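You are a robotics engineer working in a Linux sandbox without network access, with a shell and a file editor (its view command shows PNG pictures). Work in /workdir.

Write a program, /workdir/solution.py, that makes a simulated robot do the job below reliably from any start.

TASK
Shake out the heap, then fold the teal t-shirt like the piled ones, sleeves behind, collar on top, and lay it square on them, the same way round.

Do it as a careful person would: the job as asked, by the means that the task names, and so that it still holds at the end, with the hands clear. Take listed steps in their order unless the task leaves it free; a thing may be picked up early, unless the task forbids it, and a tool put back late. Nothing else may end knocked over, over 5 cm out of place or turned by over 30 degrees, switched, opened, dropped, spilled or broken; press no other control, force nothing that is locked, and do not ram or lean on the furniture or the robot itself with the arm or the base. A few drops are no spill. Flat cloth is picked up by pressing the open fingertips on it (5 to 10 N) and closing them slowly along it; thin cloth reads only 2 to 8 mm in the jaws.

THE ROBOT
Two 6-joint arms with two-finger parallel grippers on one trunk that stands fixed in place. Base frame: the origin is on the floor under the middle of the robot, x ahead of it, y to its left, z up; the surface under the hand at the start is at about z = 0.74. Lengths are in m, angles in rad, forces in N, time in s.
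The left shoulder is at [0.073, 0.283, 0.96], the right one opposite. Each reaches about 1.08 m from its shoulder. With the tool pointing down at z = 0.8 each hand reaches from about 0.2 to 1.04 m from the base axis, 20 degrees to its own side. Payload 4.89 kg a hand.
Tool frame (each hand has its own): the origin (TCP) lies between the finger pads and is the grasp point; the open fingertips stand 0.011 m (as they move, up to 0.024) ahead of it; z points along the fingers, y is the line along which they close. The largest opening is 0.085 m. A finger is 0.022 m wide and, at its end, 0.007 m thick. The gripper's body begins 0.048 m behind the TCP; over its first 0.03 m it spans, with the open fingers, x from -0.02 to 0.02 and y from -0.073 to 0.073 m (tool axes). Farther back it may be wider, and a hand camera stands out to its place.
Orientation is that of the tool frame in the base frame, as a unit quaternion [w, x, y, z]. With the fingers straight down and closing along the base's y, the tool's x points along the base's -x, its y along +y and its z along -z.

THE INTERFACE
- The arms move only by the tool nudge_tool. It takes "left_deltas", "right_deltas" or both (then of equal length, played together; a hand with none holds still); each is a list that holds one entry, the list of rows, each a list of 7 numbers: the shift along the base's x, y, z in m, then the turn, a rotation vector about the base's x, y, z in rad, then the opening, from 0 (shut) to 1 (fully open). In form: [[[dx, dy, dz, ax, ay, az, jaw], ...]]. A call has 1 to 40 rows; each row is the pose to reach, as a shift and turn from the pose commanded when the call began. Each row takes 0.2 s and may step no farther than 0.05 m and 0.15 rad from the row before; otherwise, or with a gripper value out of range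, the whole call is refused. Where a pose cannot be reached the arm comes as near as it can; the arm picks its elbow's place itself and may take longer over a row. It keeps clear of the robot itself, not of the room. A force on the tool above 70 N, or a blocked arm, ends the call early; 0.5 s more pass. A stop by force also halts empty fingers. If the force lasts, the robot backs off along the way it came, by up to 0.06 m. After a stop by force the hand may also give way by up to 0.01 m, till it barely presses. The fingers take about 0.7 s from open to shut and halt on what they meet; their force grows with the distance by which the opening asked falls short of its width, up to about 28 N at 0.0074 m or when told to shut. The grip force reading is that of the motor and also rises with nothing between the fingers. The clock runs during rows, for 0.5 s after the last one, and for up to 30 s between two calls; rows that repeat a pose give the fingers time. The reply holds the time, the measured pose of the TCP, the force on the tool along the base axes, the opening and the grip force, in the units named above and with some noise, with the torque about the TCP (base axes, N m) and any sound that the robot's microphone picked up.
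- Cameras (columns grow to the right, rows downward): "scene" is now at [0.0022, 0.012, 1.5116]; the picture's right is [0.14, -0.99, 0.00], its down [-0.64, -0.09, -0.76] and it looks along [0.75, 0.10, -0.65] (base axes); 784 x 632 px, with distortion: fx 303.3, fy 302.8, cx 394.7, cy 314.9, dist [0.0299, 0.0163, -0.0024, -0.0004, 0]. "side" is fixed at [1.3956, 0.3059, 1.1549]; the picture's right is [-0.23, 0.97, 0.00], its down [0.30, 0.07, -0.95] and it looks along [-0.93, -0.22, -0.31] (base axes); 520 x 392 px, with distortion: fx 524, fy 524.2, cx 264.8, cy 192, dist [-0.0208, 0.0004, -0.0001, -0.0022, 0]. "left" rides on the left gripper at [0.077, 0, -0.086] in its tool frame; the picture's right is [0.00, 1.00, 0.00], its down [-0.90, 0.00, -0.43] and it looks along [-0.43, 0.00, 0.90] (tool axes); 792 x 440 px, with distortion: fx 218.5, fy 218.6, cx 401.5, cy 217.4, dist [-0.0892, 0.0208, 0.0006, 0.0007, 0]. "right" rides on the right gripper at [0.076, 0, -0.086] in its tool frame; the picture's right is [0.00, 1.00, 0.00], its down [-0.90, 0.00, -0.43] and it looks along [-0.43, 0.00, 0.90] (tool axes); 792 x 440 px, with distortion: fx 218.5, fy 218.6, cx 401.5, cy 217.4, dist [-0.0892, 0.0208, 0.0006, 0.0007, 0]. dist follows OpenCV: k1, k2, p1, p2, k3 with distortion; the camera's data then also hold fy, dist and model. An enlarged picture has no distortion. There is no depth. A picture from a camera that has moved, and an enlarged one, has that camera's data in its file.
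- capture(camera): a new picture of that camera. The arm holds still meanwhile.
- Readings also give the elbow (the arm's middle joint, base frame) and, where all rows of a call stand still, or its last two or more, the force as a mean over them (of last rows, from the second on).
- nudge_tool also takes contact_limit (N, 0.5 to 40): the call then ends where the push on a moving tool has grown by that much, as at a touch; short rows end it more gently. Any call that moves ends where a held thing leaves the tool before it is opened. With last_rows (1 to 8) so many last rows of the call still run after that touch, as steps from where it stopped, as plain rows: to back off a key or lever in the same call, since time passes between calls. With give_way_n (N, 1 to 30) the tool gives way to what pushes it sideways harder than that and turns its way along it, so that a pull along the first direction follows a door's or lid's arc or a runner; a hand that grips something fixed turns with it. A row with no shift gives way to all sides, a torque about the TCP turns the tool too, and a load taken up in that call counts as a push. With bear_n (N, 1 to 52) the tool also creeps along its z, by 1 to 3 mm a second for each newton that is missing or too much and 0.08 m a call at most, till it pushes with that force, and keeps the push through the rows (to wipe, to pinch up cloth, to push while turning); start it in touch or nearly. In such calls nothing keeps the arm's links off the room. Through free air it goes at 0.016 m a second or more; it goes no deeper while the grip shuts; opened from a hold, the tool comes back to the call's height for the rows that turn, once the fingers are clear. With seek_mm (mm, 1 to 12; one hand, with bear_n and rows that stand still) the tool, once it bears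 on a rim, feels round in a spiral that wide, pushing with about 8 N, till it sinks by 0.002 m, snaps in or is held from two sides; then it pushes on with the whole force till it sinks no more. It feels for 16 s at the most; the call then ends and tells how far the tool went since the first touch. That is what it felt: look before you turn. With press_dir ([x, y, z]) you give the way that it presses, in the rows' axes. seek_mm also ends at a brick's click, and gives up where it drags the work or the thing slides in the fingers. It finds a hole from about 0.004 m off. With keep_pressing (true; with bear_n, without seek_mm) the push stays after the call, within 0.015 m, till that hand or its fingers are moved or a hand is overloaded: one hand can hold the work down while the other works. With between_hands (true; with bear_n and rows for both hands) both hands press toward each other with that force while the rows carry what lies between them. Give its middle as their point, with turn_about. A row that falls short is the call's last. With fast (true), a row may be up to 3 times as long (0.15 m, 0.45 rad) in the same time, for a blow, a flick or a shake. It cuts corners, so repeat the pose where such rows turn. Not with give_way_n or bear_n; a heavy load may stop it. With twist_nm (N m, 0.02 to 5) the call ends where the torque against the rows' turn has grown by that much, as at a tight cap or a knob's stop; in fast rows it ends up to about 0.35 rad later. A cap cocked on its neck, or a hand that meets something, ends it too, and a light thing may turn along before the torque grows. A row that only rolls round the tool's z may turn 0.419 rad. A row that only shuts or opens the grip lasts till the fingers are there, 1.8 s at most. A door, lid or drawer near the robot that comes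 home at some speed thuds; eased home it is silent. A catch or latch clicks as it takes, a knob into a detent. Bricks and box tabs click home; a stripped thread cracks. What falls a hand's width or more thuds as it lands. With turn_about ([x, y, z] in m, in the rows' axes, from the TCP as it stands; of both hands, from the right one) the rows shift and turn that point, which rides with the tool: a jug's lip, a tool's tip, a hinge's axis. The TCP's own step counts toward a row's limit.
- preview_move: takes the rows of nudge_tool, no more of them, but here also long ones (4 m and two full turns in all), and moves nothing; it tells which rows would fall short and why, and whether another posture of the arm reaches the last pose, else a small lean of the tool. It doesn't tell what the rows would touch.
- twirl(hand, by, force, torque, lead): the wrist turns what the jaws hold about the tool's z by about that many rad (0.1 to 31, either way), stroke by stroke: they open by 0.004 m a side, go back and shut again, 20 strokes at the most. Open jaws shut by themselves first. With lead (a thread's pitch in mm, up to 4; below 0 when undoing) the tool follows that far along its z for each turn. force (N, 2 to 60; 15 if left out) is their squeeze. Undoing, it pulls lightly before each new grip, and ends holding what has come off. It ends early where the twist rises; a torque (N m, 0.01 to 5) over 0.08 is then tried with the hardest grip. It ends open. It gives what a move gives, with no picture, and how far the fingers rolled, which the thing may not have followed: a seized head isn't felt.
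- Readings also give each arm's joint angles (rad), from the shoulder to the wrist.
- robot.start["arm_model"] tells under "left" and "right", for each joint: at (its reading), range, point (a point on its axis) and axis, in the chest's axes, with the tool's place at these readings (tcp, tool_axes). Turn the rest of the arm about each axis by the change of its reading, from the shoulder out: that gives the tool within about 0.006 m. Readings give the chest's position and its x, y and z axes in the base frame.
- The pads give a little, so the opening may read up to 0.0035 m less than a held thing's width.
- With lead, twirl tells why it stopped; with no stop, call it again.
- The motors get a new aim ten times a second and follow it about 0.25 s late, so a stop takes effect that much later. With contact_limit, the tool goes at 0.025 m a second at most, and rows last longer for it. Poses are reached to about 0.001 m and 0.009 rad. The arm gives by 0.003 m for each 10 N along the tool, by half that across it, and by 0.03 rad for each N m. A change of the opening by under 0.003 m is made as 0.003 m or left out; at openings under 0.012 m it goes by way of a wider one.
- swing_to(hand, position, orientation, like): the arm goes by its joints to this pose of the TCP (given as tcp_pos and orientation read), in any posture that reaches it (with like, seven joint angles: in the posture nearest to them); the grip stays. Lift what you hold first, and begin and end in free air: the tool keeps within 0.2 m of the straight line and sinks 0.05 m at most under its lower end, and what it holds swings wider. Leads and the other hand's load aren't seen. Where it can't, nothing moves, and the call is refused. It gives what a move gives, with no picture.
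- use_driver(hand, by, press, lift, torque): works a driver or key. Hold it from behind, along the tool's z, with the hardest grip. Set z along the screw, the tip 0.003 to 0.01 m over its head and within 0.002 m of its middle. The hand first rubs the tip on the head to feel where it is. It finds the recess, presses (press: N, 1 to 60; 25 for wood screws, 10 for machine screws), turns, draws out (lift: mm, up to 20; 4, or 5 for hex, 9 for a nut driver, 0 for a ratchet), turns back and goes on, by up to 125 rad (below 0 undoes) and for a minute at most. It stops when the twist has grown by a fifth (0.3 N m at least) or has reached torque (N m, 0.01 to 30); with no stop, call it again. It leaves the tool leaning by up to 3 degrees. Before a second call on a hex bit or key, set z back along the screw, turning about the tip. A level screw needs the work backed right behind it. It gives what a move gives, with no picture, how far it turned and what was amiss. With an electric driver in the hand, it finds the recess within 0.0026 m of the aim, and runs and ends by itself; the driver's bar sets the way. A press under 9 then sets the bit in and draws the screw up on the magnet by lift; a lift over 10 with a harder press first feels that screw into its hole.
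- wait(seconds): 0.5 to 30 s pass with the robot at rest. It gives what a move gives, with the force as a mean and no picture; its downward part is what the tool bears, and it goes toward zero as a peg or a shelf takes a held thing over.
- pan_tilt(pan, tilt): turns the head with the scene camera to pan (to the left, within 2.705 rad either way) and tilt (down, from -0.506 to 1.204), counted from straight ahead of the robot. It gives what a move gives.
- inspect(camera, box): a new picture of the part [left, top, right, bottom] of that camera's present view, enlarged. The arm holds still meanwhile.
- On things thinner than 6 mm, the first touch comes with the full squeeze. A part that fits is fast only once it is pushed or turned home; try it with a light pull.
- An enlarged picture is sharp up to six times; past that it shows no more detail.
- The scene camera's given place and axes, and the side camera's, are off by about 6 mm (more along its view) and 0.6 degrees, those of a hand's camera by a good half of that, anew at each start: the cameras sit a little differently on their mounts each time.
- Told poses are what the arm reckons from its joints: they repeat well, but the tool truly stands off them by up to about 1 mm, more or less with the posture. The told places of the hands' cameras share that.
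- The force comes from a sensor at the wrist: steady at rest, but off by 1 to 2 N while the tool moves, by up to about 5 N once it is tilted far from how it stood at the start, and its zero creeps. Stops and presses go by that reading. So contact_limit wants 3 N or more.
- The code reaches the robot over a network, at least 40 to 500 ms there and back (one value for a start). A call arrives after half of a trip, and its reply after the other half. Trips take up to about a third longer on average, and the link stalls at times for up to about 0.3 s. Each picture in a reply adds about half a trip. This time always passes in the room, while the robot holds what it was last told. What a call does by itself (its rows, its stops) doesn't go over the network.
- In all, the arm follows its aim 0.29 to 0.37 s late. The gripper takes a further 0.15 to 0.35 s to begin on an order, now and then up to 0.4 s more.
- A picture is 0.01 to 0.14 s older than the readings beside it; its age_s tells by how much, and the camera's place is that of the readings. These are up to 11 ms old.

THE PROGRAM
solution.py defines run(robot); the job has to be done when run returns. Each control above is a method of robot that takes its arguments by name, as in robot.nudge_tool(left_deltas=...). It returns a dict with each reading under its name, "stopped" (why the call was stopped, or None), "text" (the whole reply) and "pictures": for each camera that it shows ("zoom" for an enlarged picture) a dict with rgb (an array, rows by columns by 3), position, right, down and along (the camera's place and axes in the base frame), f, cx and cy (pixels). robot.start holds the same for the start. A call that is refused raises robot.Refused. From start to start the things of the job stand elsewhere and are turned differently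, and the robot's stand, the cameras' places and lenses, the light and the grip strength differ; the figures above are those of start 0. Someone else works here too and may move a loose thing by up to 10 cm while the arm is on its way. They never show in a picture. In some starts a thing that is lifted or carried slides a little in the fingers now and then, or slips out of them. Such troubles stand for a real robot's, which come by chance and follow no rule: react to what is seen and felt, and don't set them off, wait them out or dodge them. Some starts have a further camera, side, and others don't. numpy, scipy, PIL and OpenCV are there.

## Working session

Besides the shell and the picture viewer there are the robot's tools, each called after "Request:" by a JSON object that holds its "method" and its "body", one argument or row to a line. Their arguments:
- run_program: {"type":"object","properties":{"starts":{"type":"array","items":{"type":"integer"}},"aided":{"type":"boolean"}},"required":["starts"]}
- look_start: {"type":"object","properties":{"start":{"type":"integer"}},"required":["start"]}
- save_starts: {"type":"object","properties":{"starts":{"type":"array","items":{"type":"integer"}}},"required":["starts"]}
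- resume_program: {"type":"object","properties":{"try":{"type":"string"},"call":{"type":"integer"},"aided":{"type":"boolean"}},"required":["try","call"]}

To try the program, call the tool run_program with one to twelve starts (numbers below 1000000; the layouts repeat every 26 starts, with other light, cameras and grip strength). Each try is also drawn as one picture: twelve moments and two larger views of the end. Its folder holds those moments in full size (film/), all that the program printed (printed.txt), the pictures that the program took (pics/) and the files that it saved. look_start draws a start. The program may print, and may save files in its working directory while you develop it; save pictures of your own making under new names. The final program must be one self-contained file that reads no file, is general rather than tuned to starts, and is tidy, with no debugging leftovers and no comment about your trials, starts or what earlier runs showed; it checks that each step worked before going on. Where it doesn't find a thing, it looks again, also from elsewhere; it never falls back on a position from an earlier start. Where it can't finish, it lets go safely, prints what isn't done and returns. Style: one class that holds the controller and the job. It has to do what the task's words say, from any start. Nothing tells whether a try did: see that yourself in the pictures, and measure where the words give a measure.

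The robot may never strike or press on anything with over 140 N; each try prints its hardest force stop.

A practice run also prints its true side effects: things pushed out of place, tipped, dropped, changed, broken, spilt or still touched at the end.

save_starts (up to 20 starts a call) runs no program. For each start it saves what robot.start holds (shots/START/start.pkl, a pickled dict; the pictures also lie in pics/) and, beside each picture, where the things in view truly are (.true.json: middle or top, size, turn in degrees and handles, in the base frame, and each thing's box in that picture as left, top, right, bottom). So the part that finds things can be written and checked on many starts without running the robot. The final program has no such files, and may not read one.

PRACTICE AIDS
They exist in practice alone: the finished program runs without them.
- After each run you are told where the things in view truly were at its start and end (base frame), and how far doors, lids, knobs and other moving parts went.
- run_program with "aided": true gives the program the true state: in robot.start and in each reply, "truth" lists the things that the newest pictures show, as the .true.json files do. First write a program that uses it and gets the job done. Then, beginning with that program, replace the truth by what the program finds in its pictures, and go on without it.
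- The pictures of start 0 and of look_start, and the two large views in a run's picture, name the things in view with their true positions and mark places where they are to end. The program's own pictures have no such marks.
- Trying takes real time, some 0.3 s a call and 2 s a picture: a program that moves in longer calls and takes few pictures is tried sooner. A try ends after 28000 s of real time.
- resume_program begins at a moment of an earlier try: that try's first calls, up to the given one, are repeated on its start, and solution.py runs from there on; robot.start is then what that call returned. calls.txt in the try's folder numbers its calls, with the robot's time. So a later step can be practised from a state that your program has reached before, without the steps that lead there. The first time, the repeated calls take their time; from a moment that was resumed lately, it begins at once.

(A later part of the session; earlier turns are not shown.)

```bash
            cos, sin = heading(places[:, 2:])
            local = np.stack([d[..., 0] * cos + d[..., 1] * sin, d[..., 1] * cos - d[..., 0] * sin], -1) + MIDDLE
            off = self.off_pattern(local[:, :len(rim) + len(body)])
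            cost = np.clip(off / 0.03, 0, 1).mean(1) - np.exp(-0.5 * (off[:, :len(rim)] / blur) ** 2).mean(1)
            if printed:
                cost += 0.3 * np.clip(norm(local[:, -len(marks):] - PRINT) / 0.06 - 1, 0, 1).mean(1)
            return cost

        shifts = np.arange(-0.12, 0.121, 0.03)
        places = np.stack(np.meshgrid(shifts, shifts, np.arange(0, 2 * np.pi, np.pi / 18)), -1).reshape(-1, 3)
        places[:, :2] += body.mean(0)
        steps = np.vstack([np.zeros(3), np.diag([0.015, 0.015, 0.08])])

        def refine(place, blur):
            return optimize.minimize(lambda p: misfit(p, blur)[0], place, method="Nelder-Mead",
                                     options=dict(initial_simplex=place + steps, xatol=1e-3, fatol=1e-3))

        best = min((refine(p, 0.012) for p in places[np.argsort(misfit(places, 0.022))[:8]]), key=lambda r: r.fun)
        best = refine(best.x, 0.007)
        axes = axes_at(best.x[2])
        origin = best.x[:2] - MIDDLE @ axes
        on_chest = norm((self.cells[motif] - origin) @ axes.T - PRINT) < 0.085
        off = self.off_pattern((rim - origin) @ axes.T)
        return dict(origin=origin, axes=axes, explained=(np.abs(off) < 0.015).mean(), outside=(off > 0.025).mean(),
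                    open=(mask & self.fill(origin + OUTLINE @ axes)).sum() / (self.pattern < 0).sum(),
                    front=on_chest.sum() * CELL ** 2 > 0.0005)

    def corner_grip(self, mask, corner):
        """Where to pinch a corner of the cloth, and the direction from the corner into the cloth."""
        points = self.cells[mask]
        inward = unit(points[norm(points - corner) < 0.06].mean(0) - corner)
        return corner + 0.025 * inward, inward

    def free_corners(self, mask, fit):
        """The sleeve tips and hem corners that stand out of the shirt's rim, by kind and side."""
        rim = self.rim(mask)
        found = {}
        for kind, place, outward in (("sleeve", SLEEVE, (1, 0.1)), ("hem", HEM, (0.7, -0.7))):
            for side in (1, -1):
                expected = fit["origin"] + place * [side, 1] @ fit["axes"]
                near = rim[norm(rim - expected) < 0.08]
                if len(near):
                    corner = near[np.argmax(near @ (np.multiply(outward, [side, 1]) @ fit["axes"]))]
                    if norm(corner - expected) < 0.06 and mask[norm(self.cells - corner) < 0.04].mean() < 0.42:
                        found[kind, side] = self.corner_grip(mask, corner)
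        return found

    def as_strip(self, mask, motif):
        """The measures of the shirt if it lies print up with both sides folded under."""
        if motif.sum() * CELL ** 2 < 0.003:
            return None
        rim = self.rim(mask)
        along = np.linalg.eigh(np.cov(self.cells[mask].T))[1][:, 1]
        mark = self.cells[motif].mean(0)
        along *= np.sign((mark - self.cells[mask].mean(0)) @ along)
        axes = np.array([along, across(along)])
        local = (rim - mark) @ axes.T
        hem, collar = np.percentile(local[:, 0], [3, 99])
        if not 0.4 < collar - hem < 0.5:
            return None
        edges, ragged = {}, 0.0
        for side in (1, -1):
            edge = local[(local[:, 1] * side > 0.03) & (local[:, 0] > hem + 0.025) & (local[:, 0] < collar - 0.055)]
            if len(edge) < 50:
                return None
            edges[side] = np.polyfit(*edge.T, 1)
            ragged = max(ragged, (side * (edge[:, 1] - np.polyval(edges[side], edge[:, 0]))).max())
        widths = np.polyval(edges[1] - edges[-1], [collar - 0.04, hem + 0.02])
        if widths.max() > 0.3:
            return None
        return dict(mark=mark, axes=axes, collar=collar, hem=hem, edges=edges, widths=widths, ragged=ragged,
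                    offset=-np.polyval(edges[1] + edges[-1], 0) / 2)

    # ------------------------------------------------------------------ pinching

    def pinch_pose(self, hand, xy, closing, slack, turn=0.0, level=0.0):
        """The cost and pose for both fingertips on the cloth round xy, closing about along a direction."""
        ahead = self.bearing(hand, xy)
        jaw = self.P["jaw"]
        options = [(np.inf, None)]
        for twist in sorted(np.linspace(-slack, slack, 2 * int(slack / 0.15) + 1), key=abs):
            yaw = ahead - turn / 2 + wrap(closing + twist - np.pi / 2 - ahead + turn / 2, np.pi)
            outward = heading(yaw) * np.sign(np.cos(yaw - ahead))
            for tilt in np.arange(0, min(0.56, options[-1][0] - 0.3 * abs(twist)), 0.05):
                height = (0.024 - 0.013 * jaw ** 2.4) * np.cos(tilt) + 0.011 * np.sin(tilt)
                pose = np.array([*(xy - outward * 0.012 * tilt), self.table_z + level + height, yaw, *(outward * tilt), jaw])
                if min(self.solve(hand, self.raised(pose, by))[0] for by in (0, 0.07)) > 0:
                    options.append((0.3 * abs(twist) + tilt, pose))
                    break
        return options[-1]

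    def pinch(self, poses, before=()):
        """Presses the open fingertips on the cloth and closes them slowly along it."""
        def at(height):
            return {h: self.raised(p, height) for h, p in poses.items()}

        self.move(*before, (at(0.08), 0.6, 2), (at(0.02), 0.3), (at(0.003), 0.1))
        rows = self.P["rows"]
        here = {h: self.pose(h) for h in poses}
        legs = [(here, 0.1, 2)]
        for k in range(1, rows + 3):
            sway = self.P["wiggle"] * (k % 2)
            legs.append(({h: np.r_[p[:2] + sway * heading(p[3]), p[2:6], p[6] * max(0, 1 - k / rows)] for h, p in here.items()}, 0.1))
        self.move(*legs, bear_n=self.P["force"])
        self.check_grip(poses)

    def check_grip(self, hands):
        for hand in hands:
            if self.state[hand + "_grip_width"] < 0.001:
                raise RuntimeError(f"the {hand} hand holds no cloth")

    def release(self, poses, jaw=0.5):
        """Legs that open the hands and draw them back along the fingers and up."""
        opened = {h: self.raised(p, 0.004 + 0.04 * jaw * np.sin(norm(p[4:6])), jaw) for h, p in poses.items()}
        back = {h: p - np.r_[0.05 * self.rotation(p).apply(UP), 0, 0, 0, 0] for h, p in opened.items()}
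        return [(opened, 0.1, 2), ({h: self.raised(p, 0.002) for h, p in opened.items()}, 0.1, 2), (back, 0.25),
                ({h: self.raised(p, 0.07) for h, p in back.items()}, 0.5)]

    # ------------------------------------------------------------------ carrying

    def site(self, cloth, reaches, turns=np.radians(np.arange(-50, 51, 10))):
        """The place and direction that leave most room for the cloth and most reach for the hands.

        Points are given ahead and to the left of that place; those of a hand come with the reach allowed.
        """
        places = self.cells[60:400:8, 80:820:8].reshape(-1, 2)
        best = (-np.inf,)
        for turn in turns:
            margins = [self.sample(self.room, places[:, None] + np.asarray(cloth) @ axes_at(turn))]
            for hand, points in reaches.items():
                points = np.asarray(points)
                radius = norm(places[:, None] + points[:, :2] @ axes_at(turn) - self.arms[hand]["base"][:2])
                margins.append(np.minimum(points[:, 2] - radius, radius - 0.33))
            margins = np.hstack(margins)
            score = margins.min(1).clip(None, 0.05) + 0.2 * margins.clip(None, 0.15).mean(1) - 0.015 * abs(turn)
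            k = score.argmax()
            best = max(best, (score[k], places[k], turn, margins[k].min()), key=lambda b: b[0])
        self.note(text=("site", best))
        return best[1:3]

    def take_both(self):
        """Notes how the two hands hold the cloth: their span, and their yaws from the line between them."""
        left, right = map(self.pose, HANDS)
        line = np.pi / 2 + wrap(angle_of(left - right) - np.pi / 2)
        self.span = norm((left - right)[:2])
        self.twist = {"left": left[3] - line, "right": right[3] - line}
        return (left + right)[:2] / 2, line

    def pair(self, middle, height, line, lean=(0, 0)):
        """Poses that hold the cloth taut at a height, the line from the right hand to the left at an angle."""
        return {h: self.aim(h, middle + SIDE[h] * self.span / 2 * heading(line), height, self.twist[h] + line, lean)
                for h in HANDS}

    def lift_both(self, middle, height, line, speed=0.45):
        """Legs that lift the cloth and turn it on the way to a place."""
        start, turn = self.take_both()
        legs = [(self.pair(start, 0.1, turn), 0.25)]
        count = 1 + int(abs(line - turn) / 0.3)
        for share in np.arange(1, count + 1) / count:
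            legs.append((self.pair(start + share * (middle - start), 0.1 + share * (height - 0.1), turn + share * (line - turn)), speed))
        return legs

    def shake(self, poses, times, depth=0.09):
        return [({h: self.raised(p, -depth) for h, p in poses.items()}, 0.7), (poses, 0.7)] * times

    # ------------------------------------------------------------------- the job

    def grab_heap(self, hand, mask):
        xy = self.cells[np.unravel_index(self.distance_from(~mask).argmax(), GRID)]
        pose = self.aim(hand, xy, 0.06, jaw=1.0)
        away = self.lookout(OTHER[hand], xy + across(unit(xy)) * -SIDE[hand] * 0.5, 0.4)
        self.move(({hand: self.raised(pose, 0.13), OTHER[hand]: away}, 0.6), ({hand: pose}, 0.3),
                  ({hand: self.raised(pose, -0.006, 0)}, 0.1, 3), ({hand: self.raised(pose, 0, 0)}, 0.1, 3))
        self.check_grip([hand])

    def draw_out(self, hand, length):
        """Shakes the shirt from one hand and draws it out along the table; the other hand pinches its far end."""
        other, sign = OTHER[hand], SIDE[hand]
        trail = np.array([0.25, 0.4, length])
        place, turn = self.site([(a, -sign * t) for a in (-0.08, 0.08) for t in (0.03, 0.12, *trail)],
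                                {hand: [(0, 0, 0.95), (0, -sign * (length + 0.04), 0.97)],
                                 other: [(0, -sign * t, 0.9) for t in trail]})
        back = -sign * across(heading(turn))
        pose = self.pose(hand)
        top = self.aim(hand, place + back * (length + 0.04), length + 0.05)
        away = self.lookout(other, place + back * (length + 0.55), 0.4)
        self.move(({hand: self.aim(hand, pose[:2], 0.12, pose[3]), other: away}, 0.5), ({hand: top}, 0.5),
                  *self.shake({hand: top}, 2), ({}, 0.5),
                  ({hand: self.aim(hand, place + back * 0.13, 0.11)}, 0.45), ({hand: self.aim(hand, place, 0.04)}, 0.3))
        self.check_grip([hand])
        self.look(place + back * (length - 0.1), [other], apart=0.0)
        mask, motif = self.find_shirt()
        points = self.cells[mask]
        xy, inward = self.corner_grip(mask, points[np.argmax(norm(points - place))])
        self.note("line", mask, [xy], motif)
        pose = self.pinch_pose(other, xy, angle_of(inward) + np.pi / 2, 1.5)[1]
        if pose is None:
            raise RuntimeError("the shirt's end is out of reach")
        span = norm(xy - place)
        if span < 0.45:
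            away = self.lookout(hand, place - back * 0.3, 0.4)
            self.pinch({other: pose}, self.release({hand: self.pose(hand)}, 1.0) + [({hand: away}, 0.6)])
        else:
            self.pinch({other: pose})
        return span >= 0.45

    def open_diagonal(self):
        """Shakes the shirt by two opposite corners and lays it down, its free sleeve toward the robot."""
        self.take_both()
        half = self.span / 2
        place, turn = self.site([(0, half), (0, -half), (0, 0), (-0.2, 0.14), (-0.2, -0.14), (-0.33, 0.13), (-0.33, -0.13), (-0.28, 0)],
                                {h: [(0, SIDE[h] * half, 0.97), (-0.38, SIDE[h] * half, 0.97), (-0.3, -SIDE[h] * 0.13, 0.93)] for h in HANDS})
        ahead, line = heading(turn), turn + np.pi / 2
        legs = self.lift_both(place - 0.38 * ahead, 0.42, line)
        self.span += 0.012
        top = self.pair(place - 0.38 * ahead, 0.45, line)
        end = self.pair(place, 0.035, line)
        self.move(*legs, (top, 0.3), *self.shake(top, 3), ({}, 0.5), (self.pair(place - 0.1 * ahead, 0.1, line), 0.4), (end, 0.25))
        self.check_grip(HANDS)
        self.spot = place - 0.14 * ahead
        return self.release(end, 0.7)

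    def unfold(self, hand, length):
        for _ in range(3):
            if self.draw_out(hand, length):
                return self.open_diagonal()
            hand, length = OTHER[hand], 0.55
        return self.release({hand: self.pose(hand)}, 1.0)

    def spread(self, poses, sleeve_hand):
        """Shakes the shirt by a sleeve and the hem corner under it and flings it out flat."""
        self.pinch(poses)
        self.take_both()
        half = self.span / 2
        sign = SIDE[sleeve_hand]
        tilt = angle_of(SLEEVE - HEM)
        flat = (OUTLINE - (SLEEVE + HEM) / 2 + [0.018, -0.005]) @ np.array([across(heading(tilt)), heading(tilt)]).T * [1, sign]
        place, turn = self.site(np.vstack([flat, (flat + np.roll(flat, 1, 0)) / 2]),
                                {sleeve_hand: [(0, sign * half, 0.95), (0.16, sign * 0.2, 0.89), (0.3, sign * half, 1.0)],
                                 OTHER[sleeve_hand]: [(0, -sign * half, 0.95), (0.05, -sign * 0.19, 0.89), (0.3, -sign * half, 1.0)]})
        ahead, line = heading(turn), turn + np.pi / 2
        far = max(d for d in np.arange(0.1, 0.53, 0.02) if d < 0.11 or all(
            norm(place + d * ahead + SIDE[h] * half * heading(line) - self.arms[h]["base"][:2]) < 0.99 for h in HANDS))
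        legs = self.lift_both(place + (far - 0.3) * ahead, 0.55, line)
        self.span += 0.005
        top = self.pair(place + (far - 0.3) * ahead, 0.6, line)
        end = self.pair(place, 0.035, line)
        self.move(*legs, (top, 0.3), *self.shake(top, 3), ({}, 0.5), (self.pair(place + far * ahead, 0.56, line), 0.74),
                  (self.pair(place + 0.1 * ahead, 0.12, line), 0.74), (end, 0.3))
        self.check_grip(HANDS)
        self.spot = place + 0.2 * ahead
        return self.release(end, 0.7)

    def fold_sides(self, poses, collar_hand):
        """Lifts the shirt by one side's fold line and lays it down over its other side."""
        self.pinch(poses)
        self.take_both()
        half, width = self.span / 2, self.pile["width"]
        near_hand = collar_hand
        place, turn = self.site([(a, b) for a in (-0.02, width + 0.02) for b in np.linspace(-half - 0.04, half + 0.04, 7)],
                                {h: [(0, SIDE[h] * half, 0.9), (width, SIDE[h] * half, 0.98),
                                     (0.02, 0, 0.91) if h == near_hand else (width - 0.02, 0, 0.95)] for h in HANDS})
        ahead, line = heading(turn), turn + np.pi / 2
        drop = width / 2 + SLEEVE[0]
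        shift = self.P["reverse"]
        legs = self.lift_both(place + 0.01 * ahead, drop + 0.04, line)
        self.span += 0.003
        top = self.pair(place + 0.01 * ahead, drop + 0.04, line)
        lean = ahead * self.P["lean2"]
        end = self.pair(place + 0.005 * ahead, 0.032, line, lean)
        self.move(*legs, (top, 0.3), *self.shake(top, 1, 0.04), ({}, 0.5, 4),
                  (self.pair(place + (width + shift) * ahead, width, line), 0.18), ({}, 0.1),
                  (self.pair(place + 0.05 * ahead, 0.06, line, lean), 0.18), (end, 0.12))
        self.check_grip(HANDS)
        self.spot = place + width / 2 * ahead
        return self.release(end, 0.35)

    def lay_on_pile(self, strip):
        """Lifts the strip by its middle, so that it hangs in half, and lays it on the pile."""
        pile = self.pile
        along = strip["collar"] - self.P["top"]
        collar = heading(pile["turn"])
        edges = {s: np.polyval(strip["edges"][s], along) for s in (1, -1)}
        grips = {s: strip["mark"] + np.array([along, edges[s] - s * 0.02]) @ strip["axes"] for s in (1, -1)}
        facing = angle_of(strip["axes"][0] + strip["axes"][1] * (strip["edges"][1][0] + strip["edges"][-1][0]) / 2)
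        fold = pile["middle"] - collar * (pile["length"] / 2 - 0.005)
        level = pile["top"] - self.table_z
        hang = self.P["top"]
        lean = collar * self.P["lean3"]
        path = [(hang + 0.04, level + hang + 0.05, 0, 0.4), (hang + 0.02, level + hang, 0, 0.15), (0.05, level + 0.06, 1, 0.18), (0, level + 0.03, 1, 0.12)]
        self.note("grips", pts=list(grips.values()))
        if self.P["single"]:
            xy = (grips[1] + grips[-1]) / 2
            hand = min(HANDS, key=lambda h: max(norm(p - self.arms[h]["base"][:2]) for p in (xy, fold, fold + hang * collar)))
            turn = wrap(pile["turn"] - facing)
            pose = self.pinch_pose(hand, xy, facing, 0, turn, 0.002)[1]
            self.pinch({hand: pose}, [({OTHER[hand]: self.lookout(OTHER[hand], xy - across(unit(xy)) * SIDE[hand] * 0.5, 0.4)}, 0.6)])
            legs = [({hand: self.aim(hand, xy, hang + 0.1, pose[3], jaw=0)}, 0.25)]
            legs += [({hand: self.aim(hand, fold + collar * d, z, pose[3] + turn, lean * tilt, 0)}, v) for d, z, tilt, v in path]
        else:
            options = []
            for side in (1, -1):
                start = np.pi / 2 + wrap(angle_of(grips[side] - grips[-side]) - np.pi / 2)
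                line = np.pi / 2 + wrap(pile["turn"] + side * np.pi / 2 - np.pi / 2)
                found = {h: self.pinch_pose(h, grips[side * SIDE[h]], facing, 0, line - start, 0.003) for h in HANDS}
                if all(f[1] is not None for f in found.values()):
                    poses = {h: f[1] for h, f in found.items()}
                    options.append((max(abs(start - np.pi / 2), abs(line - np.pi / 2)), line, poses, self.clearance(poses)))
            self.note(text=options)
            if not options:
                raise RuntimeError("the strip is out of reach")
            _, line, poses, _ = min(options, key=lambda o: o[0])
            self.pinch(poses)
            start, turn = self.take_both()
            self.span += 0.003
            legs = [(self.pair(start, hang + 0.1, turn), 0.25)]
            goal = fold + collar * path[0][0]
            count = 2 + int(abs(line - turn) / 0.3)
            for share in np.arange(1, count + 1) / count:
                legs.append((self.pair(start + share * (goal - start), hang + 0.1, turn + share * (line - turn)), 0.35))
            legs += [(self.pair(fold + collar * d, z, line, lean * tilt), v) for d, z, tilt, v in path]
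        self.move(*legs[:-3], ({}, 0.4, 2))
        self.note("hang", cameras=("scene", "side"))
        self.move(*legs[-3:])
        self.check_grip(legs[-1][0])
        self.spot = pile["middle"]
        return self.release(legs[-1][0], 0.35)

    def plan_side_fold(self, mask, fit):
        """Pinches on the fold line of the side that is nearer to the robot, at the shoulder and at the hem."""
        side = -np.sign(fit["axes"][0] @ unit(self.spot))
        closing = angle_of(fit["axes"][0])
        points = []
        for inside, outward in ((-0.08, 1), (-0.38, -1)):
            steps = np.arange(0, 0.13, 0.001)
            line = fit["origin"] + np.c_[np.full(len(steps), side * self.pile["width"] / 2), inside + outward * steps] @ fit["axes"]
            edge = np.argmin(self.sample(mask, line))
            if not 40 < edge < 95:
                return None
            points.append(line[edge - 16])
        collar_hand = "left" if (points[0] - points[1]) @ across(unit(self.spot)) > 0 else "right"
        poses = {h: self.pinch_pose(h, xy, closing, 0.0)[1] for h, xy in zip((collar_hand, OTHER[collar_hand]), points)}
        if any(p is None for p in poses.values()) or self.clearance(poses) < 0.02:
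            return None
        return poses, collar_hand

    def plan_spread(self, fit, corners):
        """Pinches on a sleeve and the hem corner under it from which the shirt comes to lie print up."""
        options = []
        for side in (1, -1):
            if ("sleeve", side) in corners and ("hem", side) in corners:
                sleeve_hand = "left" if (side > 0) != fit["front"] else "right"
                grips = {sleeve_hand: corners["sleeve", side], OTHER[sleeve_hand]: corners["hem", side]}
                line = wrap(angle_of(grips["left"][0] - grips["right"][0]) - np.pi / 2)
                found = {h: self.pinch_pose(h, xy, angle_of(inward) + np.pi / 2, 1.5, -line) for h, (xy, inward) in grips.items()}
                cost = sum(f[0] for f in found.values()) + abs(line)
                poses = {h: f[1] for h, f in found.items()}
                if np.isfinite(cost) and abs(line) < 1.9 and self.clearance(poses) > 0.02:
                    options.append((cost, poses, sleeve_hand))
        return min(options, key=lambda o: o[0])[1:] if options else None

    def plan_corner(self, mask, fit, corners):
        """A hand and a pinch on a corner to begin unfolding from; by choice one that turns the print up."""
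        options = []
        for (kind, side), (xy, inward) in corners.items():
            for hand in HANDS:
                cost, pose = self.pinch_pose(hand, xy, angle_of(inward) + np.pi / 2, 1.5)
                suits = (hand == "left") == ((side > 0) == fit["front"])
                options.append((cost + 2 * (not suits), hand, pose))
        rim = self.rim(mask)[::8]
        for corner in rim[np.argsort([mask[norm(self.cells - p) < 0.05].mean() for p in rim])[:6]]:
            xy, inward = self.corner_grip(mask, corner)
            for hand in HANDS:
                cost, pose = self.pinch_pose(hand, xy, angle_of(inward) + np.pi / 2, 1.5)
                options.append((cost + 4 + len(options) * 0.1, hand, pose))
        cost, hand, pose = min(options, key=lambda o: o[0])
        if pose is None:
            raise RuntimeError("the shirt is out of reach")
        return hand, pose

    def step(self, before):
        """Looks at the shirt and takes it one stage further; gives the legs that let go of it."""
        self.look(self.spot, before=before)
        mask, motif = self.find_shirt()
        if mask.sum() * CELL ** 2 < 0.045:
            self.note("heap", mask, [], motif)
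            self.grab_heap("left", mask)
            return self.unfold("left", 0.35)
        strip = self.as_strip(mask, motif)
        if strip:
            self.note("strip", mask, [], motif, text=strip)
            legs = self.lay_on_pile(strip)
            self.look(self.spot, before=legs, apart=0.13, height=0.3)
            self.note("end", cameras=("side",), z=self.pile["top"] + 0.015, lines=[self.outline_of(self.pile)])
            return None
        fit = self.fit(mask, motif)
        known = fit["explained"] > 0.5 and fit["outside"] < 0.12
        corners = self.free_corners(mask, fit) if known else {}
        self.note("fit", mask, [c[0] for c in corners.values()], motif, lines=[fit["origin"] + OUTLINE @ fit["axes"]], text=fit)
        plan = known and fit["front"] and fit["open"] > 0.8 and self.plan_side_fold(mask, fit)
        if plan:
            return self.fold_sides(*plan)
        plan = self.plan_spread(fit, corners)
        if plan:
            return self.spread(*plan)
        hand, pose = self.plan_corner(mask, fit, corners)
        away = self.lookout(OTHER[hand], pose[:2] - across(unit(pose[:2])) * SIDE[hand] * 0.5, 0.4)
        self.pinch({hand: pose}, [({OTHER[hand]: away}, 0.6)])
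        return self.unfold(hand, 0.55)

    def run(self):
        self.survey()
        legs = []
        while legs is not None and self.state["clock"] < self.P.get("limit", 150):
            try:
                legs = self.step(legs)
            except RuntimeError as trouble:
                self.note(text=("trouble", trouble))
                legs = self.release({h: self.pose(h) for h in HANDS}, 1.0)
E
cat > dev/dbg.py <<'E'
import time, json, pickle, sys, traceback
from core import *
class Dbg(ShirtFolder):
    """Development logging."""
    def log(self,*a):
        with open('log.txt','a') as f: print(*a,file=f)
    def call(self,name,**k):
        t=time.time(); cpu=time.process_time()-getattr(self,'cpu',0); r=super().call(name,**k); self.cpu=time.process_time()
        self.ncall=getattr(self,'ncall',0)+1
        if r.get('truth'): self.truth=r['truth']
        if 'left_tcp_pos' in r:
            n=len((k.get('left_deltas') or k.get('right_deltas') or [[]])[0])
            opt={a:b for a,b in k.items() if 'deltas' not in a and a!='fast'}
            self.log(f"  [{self.ncall}] {name[:5]} n={n} {opt or ''} cpu {cpu:.1f} real {time.time()-t:.0f} t={r['clock']}",' | '.join(f"{h[0]} {np.round(r[h+'_tcp_pos'],3).tolist()} w{r[h+'_grip_width']} F{np.round(r[h+'_contact_force']).astype(int).tolist()}" for h in HANDS))
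            for l in r['text'].split('\n'):
                if l and not any(l.startswith(x) for x in('left_','right_','clock','chest','head','left joints','right joints')): self.log('      !',l[:250])
        return r
    def shirt_truth(self):
        for t in getattr(self,'truth',None) or self.robot.start.get('truth',[]):
            if t['name']=='teal t-shirt': return t
    def note(self,name=None,mask=None,pts=(),motif=None,lines=(),text=None,cameras=(),z=None):
        np.set_printoptions(precision=3,suppress=True,linewidth=300,legacy='1.25')
        if text is not None:
            if isinstance(text,dict): text={k:(np.round(v,3).tolist() if not isinstance(v,dict) else v) for k,v in text.items()}
            self.log(name or '',str(text).replace('\n','').replace('array',''))
        if name is None: return
        self.nshow=getattr(self,'nshow',0)+1
        for c in cameras:
            if c in self.robot.start['pictures'] or c=='scene':
                cv2.imwrite(f'c{self.nshow:02d}_{name}_{c}.png',self.call('capture',camera=c)['pictures'][c]['rgb'][:,:,::-1])
        t=self.shirt_truth()
        if t: self.log('   truth',name,'open',t['lies_open'],t['own_corners'],t['neck'],'top',t['top_z'])
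        if name in('hang','grips'): return
        pickle.dump(dict(name=name,pictures=self.pictures,truth=getattr(self,'truth',None),state={k:v for k,v in self.state.items() if k!='pictures'},jaw=self.jaw,pile=self.pile,
             mask=None if mask is None else np.packbits(mask),motif=None if motif is None else np.packbits(motif),pts=pts,lines=lines,z=z or (self.pile['z'] if name=='pile' else 0.744)),open(f'd{self.nshow:02d}_{name}.pkl','wb'))
        if name=='pile': np.savez_compressed('table.npz',table=self.table.astype(np.float16),clutter=self.clutter)
def which_start(robot):
    p=np.array(robot.start['left_tcp_pos'][:2]+robot.start['right_tcp_pos'][:2])
    K=pickle.load(open('/workdir/dev/keys.pkl','rb'))
    return int(np.argmin(norm(K-p)))
E
python3 - <<'E'
import pickle,numpy as np
K=[]
for s in range(26):
    q=pickle.load(open(f'/workdir/shots/{s}/start.pkl','rb')); K.append(q['left_tcp_pos'][:2]+q['right_tcp_pos'][:2])
pickle.dump(np.array(K),open('/workdir/dev/keys.pkl','wb'))
E
cat > tools/offline.py <<'E'
import sys,pickle,glob,time,os; sys.path.insert(0,'/workdir/dev')
from core import *
np.set_printoptions(precision=3,suppress=True,linewidth=200,legacy='1.25')
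L=pickle.load(open('/workdir/dev/layouts.pkl','rb'))
class R: pass
def folder(s,cls=ShirtFolder):
    r=R(); r.start=pickle.load(open(f'/workdir/shots/{s%26}/start.pkl','rb')); b=cls(r); l=L[s%26]
    loc=b.cells@l['axes'].T; b.table=np.minimum(loc-l['limits'][:,0],l['limits'][:,1]-loc).min(-1); b.clutter=np.zeros(GRID,bool); b.clutter[-1,-1]=True
    b.set_pile(dict(middle=l['pile'],turn=l['yaw']+np.pi/2,width=0.21,length=0.235,z=0.773,top=0.781)); return b
def load(f):
    s=int(f.split('start')[-1].split('/')[0].split('_')[0]); b=folder(s); d=pickle.load(open(f,'rb')); b.pictures=d['pictures']; b.state=d['state']
    if d.get('pile'): b.set_pile(d['pile'])
    return b,d
def mosaic(b,z):
    im=np.zeros((*GRID,3),np.uint8); best=np.full(GRID,9.)
    for c,p in b.pictures.items():
        col,seen=b.from_above(p,z); d=norm(b.cells-p['position'][:2])+(c=='scene'); take=seen&(d<best); im[take]=col[take].clip(0,255); best[take]=d[take]
    return (255*(im/255.)**0.8).astype(np.uint8)
def draw(b,z,mask=None,motif=None,pts=(),lines=(),truth=None,centre=None,half=0.36,scale=1.0,label=''):
    im=mosaic(b,z)
    if centre is None: centre=b.cells[mask].mean(0) if mask is not None else b.pile['middle'] if b.pile else np.array([0.65,0])
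    n=int(2*half/CELL*scale); c=b.to_cell(centre)
    M=np.array([[-scale,0,n/2+scale*c[1]],[0,-scale,n/2+scale*c[0]]]); im=cv2.warpAffine(im,M,(n,n),flags=cv2.INTER_CUBIC)
    px=lambda p:np.round(b.to_cell(np.array(p))[...,::-1]@M[:,:2].T+M[:,2]).astype(np.int32)
    for m,col in((mask,(255,255,0)),(motif,(255,0,255))):
        if m is not None:
            for o in cv2.findContours(m.astype(np.uint8),cv2.RETR_LIST,cv2.CHAIN_APPROX_NONE)[0]: cv2.polylines(im,[px(o[:,0,::-1]*CELL+ORIGIN)],True,col,1)
    for l in lines: cv2.polylines(im,[px(l)],True,(255,60,60),1)
    for t in truth or []:
        if t['name']=='teal t-shirt':
            for p,col in zip(t['own_corners']+[t['neck']],[(255,0,0),(255,120,0),(0,0,255),(0,160,255),(255,255,255)]): cv2.circle(im,tuple(px(p)),3,col,-1)
    for p in pts: cv2.drawMarker(im,tuple(px(p)),(0,255,0),cv2.MARKER_CROSS,10,2)
    cv2.putText(im,label,(3,13),0,.45,(255,255,255),1); return im
def sheet(rows,name='a',width=1900):
    z=np.zeros_like(rows[0][0]); per=min(max(map(len,rows)),width//z.shape[1])
    rows=[r[i:i+per] for r in rows for i in range(0,len(r),per)]
    out=np.vstack([np.hstack(r+[z]*(per-len(r))) for r in rows]); cv2.imwrite(f'/workdir/view/{name}.png',out[:,:,::-1]); print(out.shape)
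E
cat > tools/t_fit.py <<'E'
from offline import *
ims=[]
for f in sorted(glob.glob(sys.argv[1])):
    b,d=load(f); t=time.process_time(); m,mo=b.find_shirt(); t1=time.process_time(); fit=b.fit(m,mo); c=b.free_corners(m,fit); t2=time.process_time()
    p=b.plan_spread(fit,c)
    print(f[5:],{k:round(float(fit[k]),2) for k in('explained','outside','open','front')},list(c),p and p[1],round(t1-t,2),round(t2-t1,2),round(time.process_time()-t2,2))
    ims.append(draw(b,0.744,m,mo,[x[0] for x in c.values()],[fit['origin']+OUTLINE@fit['axes']],d['truth'],label=f[9:-4]))
sheet([ims])
E
python3 tools/t_fit.py 'runs/004*/d0[45]*.pkl'
```

```text
004_start12/d04_diag.pkl {'explained': 0.64, 'outside': 0.0, 'open': 0.66, 'front': 1.0} [('sleeve', 1), ('sleeve', -1), ('hem', 1)] None 0.13 0.25 0.0
004_start12/d05_flat.pkl {'explained': 0.67, 'outside': 0.0, 'open': 0.71, 'front': 0.0} [('sleeve', 1), ('sleeve', -1), ('hem', 1), ('hem', -1)] right 0.11 0.18 0.16
004_start13/d04_diag.pkl {'explained': 0.68, 'outside': 0.0, 'open': 0.7, 'front': 1.0} [('sleeve', 1), ('sleeve', -1), ('hem', 1)] None 0.11 0.17 0.01
004_start13/d05_flat.pkl {'explained': 0.68, 'outside': 0.0, 'open': 0.7, 'front': 1.0} [('sleeve', 1), ('sleeve', -1), ('hem', 1), ('hem', -1)] left 0.09 0.15 0.07
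004_start19/d04_diag.pkl {'explained': 0.6, 'outside': 0.0, 'open': 0.58, 'front': 1.0} [('sleeve', 1), ('hem', 1)] None 0.09 0.16 0.01
004_start19/d05_flat.pkl {'explained': 0.67, 'outside': 0.0, 'open': 0.7, 'front': 1.0} [('sleeve', 1), ('sleeve', -1), ('hem', 1), ('hem', -1)] left 0.09 0.15 0.12
004_start2/d04_diag.pkl {'explained': 0.62, 'outside': 0.0, 'open': 0.6, 'front': 1.0} [('sleeve', 1), ('sleeve', -1), ('hem', 1)] None 0.09 0.16 0.0
004_start2/d05_flat.pkl {'explained': 0.53, 'outside': 0.0, 'open': 0.7, 'front': 0.0} [('sleeve', 1), ('sleeve', -1), ('hem', 1), ('hem', -1)] right 0.09 0.15 0.09
004_start22/d04_diag.pkl {'explained': 0.64, 'outside': 0.0, 'open': 0.63, 'front': 1.0} [('sleeve', 1), ('sleeve', -1), ('hem', 1)] None 0.13 0.25 0.0
004_start22/d05_flat.pkl {'explained': 0.49, 'outside': 0.0, 'open': 0.73, 'front': 0.0} [('sleeve', 1), ('sleeve', -1), ('hem', 1), ('hem', -1)] right 0.14 0.24 0.19
004_start3/d04_diag.pkl {'explained': 0.57, 'outside': 0.02, 'open': 0.53, 'front': 1.0} [('sleeve', 1), ('hem', 1)] None 0.13 0.24 0.06
004_start3/d05_flat.pkl {'explained': 0.6, 'outside': 0.08, 'open': 0.55, 'front': 0.0} [('hem', 1)] None 0.13 0.17 0.0
(576, 1728, 3)
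```

View /workdir/view/a.png

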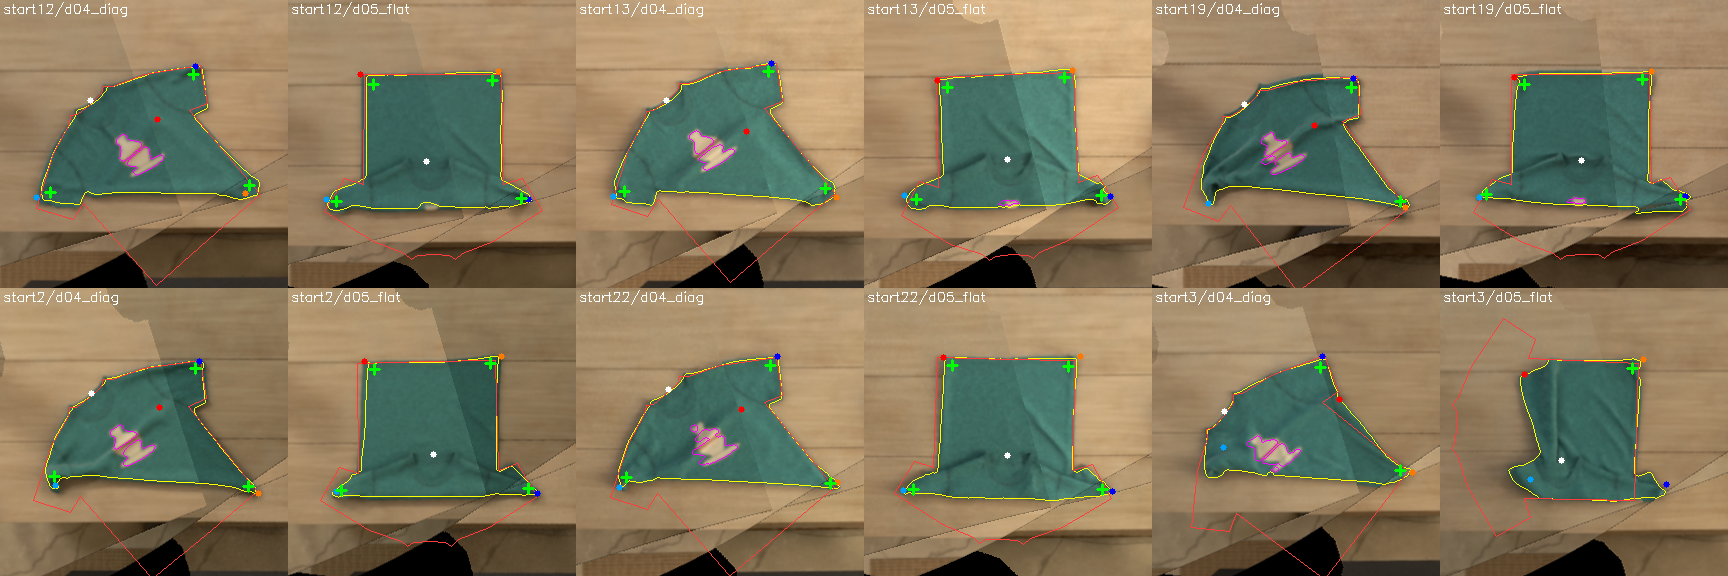

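```bash
cd /workdir; ls; ls dev tools runs; wc -l dev/*.py tools/*.py; cat dev/dbg.py
```

```text
dev
pics
runs
shots
solution.py
start0
tools
view
dev:
__pycache__
base.py
base_old.py
core.py
dbg.py
keys.pkl
layouts.pkl

runs:
003_start19
003_start2
004_start12
004_start13
004_start19
004_start2
004_start22
004_start3

tools:
cam.py
col.py
feas.py
layouts.py
meas.py
mock.py
offline.py
ov.py
ov2.py
sheet.py
t_fit.py
t_table.py
   387 dev/base.py
   387 dev/base_old.py
   886 dev/core.py
    40 dev/dbg.py
    31 tools/cam.py
    14 tools/col.py
    30 tools/feas.py
    11 tools/layouts.py
    22 tools/meas.py
    38 tools/mock.py
    37 tools/offline.py
    16 tools/ov.py
    10 tools/ov2.py
    20 tools/sheet.py
     8 tools/t_fit.py
    27 tools/t_table.py
  1964 total
import time, json, pickle, sys, traceback
from core import *
class Dbg(ShirtFolder):
    """Development logging."""
    def log(self,*a):
        with open('log.txt','a') as f: print(*a,file=f)
    def call(self,name,**k):
        t=time.time(); cpu=time.process_time()-getattr(self,'cpu',0); r=super().call(name,**k); self.cpu=time.process_time()
        self.ncall=getattr(self,'ncall',0)+1
        if r.get('truth'): self.truth=r['truth']
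        if 'left_tcp_pos' in r:
            n=len((k.get('left_deltas') or k.get('right_deltas') or [[]])[0])
            opt={a:b for a,b in k.items() if 'deltas' not in a and a!='fast'}
            self.log(f"  [{self.ncall}] {name[:5]} n={n} {opt or ''} cpu {cpu:.1f} real {time.time()-t:.0f} t={r['clock']}",' | '.join(f"{h[0]} {np.round(r[h+'_tcp_pos'],3).tolist()} w{r[h+'_grip_width']} F{np.round(r[h+'_contact_force']).astype(int).tolist()}" for h in HANDS))
            for l in r['text'].split('\n'):
                if l and not any(l.startswith(x) for x in('left_','right_','clock','chest','head','left joints','right joints')): self.log('      !',l[:250])
        return r
    def shirt_truth(self):
        for t in getattr(self,'truth',None) or self.robot.start.get('truth',[]):
            if t['name']=='teal t-shirt': return t
    def note(self,name=None,mask=None,pts=(),motif=None,lines=(),text=None,cameras=(),z=None):
        np.set_printoptions(precision=3,suppress=True,linewidth=300,legacy='1.25')
        if text is not None:
            if isinstance(text,dict): text={k:(np.round(v,3).tolist() if not isinstance(v,dict) else v) for k,v in text.items()}
            self.log(name or '',str(text).replace('\n','').replace('array',''))
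        if name is None: return
        self.nshow=getattr(self,'nshow',0)+1
        for c in cameras:
            if c in self.robot.start['pictures'] or c=='scene':
                cv2.imwrite(f'c{self.nshow:02d}_{name}_{c}.png',self.call('capture',camera=c)['pictures'][c]['rgb'][:,:,::-1])
        t=self.shirt_truth()
        if t: self.log('   truth',name,'open',t['lies_open'],t['own_corners'],t['neck'],'top',t['top_z'])
        if name in('hang','grips'): return
        pickle.dump(dict(name=name,pictures=self.pictures,truth=getattr(self,'truth',None),state={k:v for k,v in self.state.items() if k!='pictures'},jaw=self.jaw,pile=self.pile,
             mask=None if mask is None else np.packbits(mask),motif=None if motif is None else np.packbits(motif),pts=pts,lines=lines,z=z or (self.pile['z'] if name=='pile' else 0.744)),open(f'd{self.nshow:02d}_{name}.pkl','wb'))
        if name=='pile': np.savez_compressed('table.npz',table=self.table.astype(np.float16),clutter=self.clutter)
def which_start(robot):
    p=np.array(robot.start['left_tcp_pos'][:2]+robot.start['right_tcp_pos'][:2])
    K=pickle.load(open('/workdir/dev/keys.pkl','rb'))
    return int(np.argmin(norm(K-p)))
```

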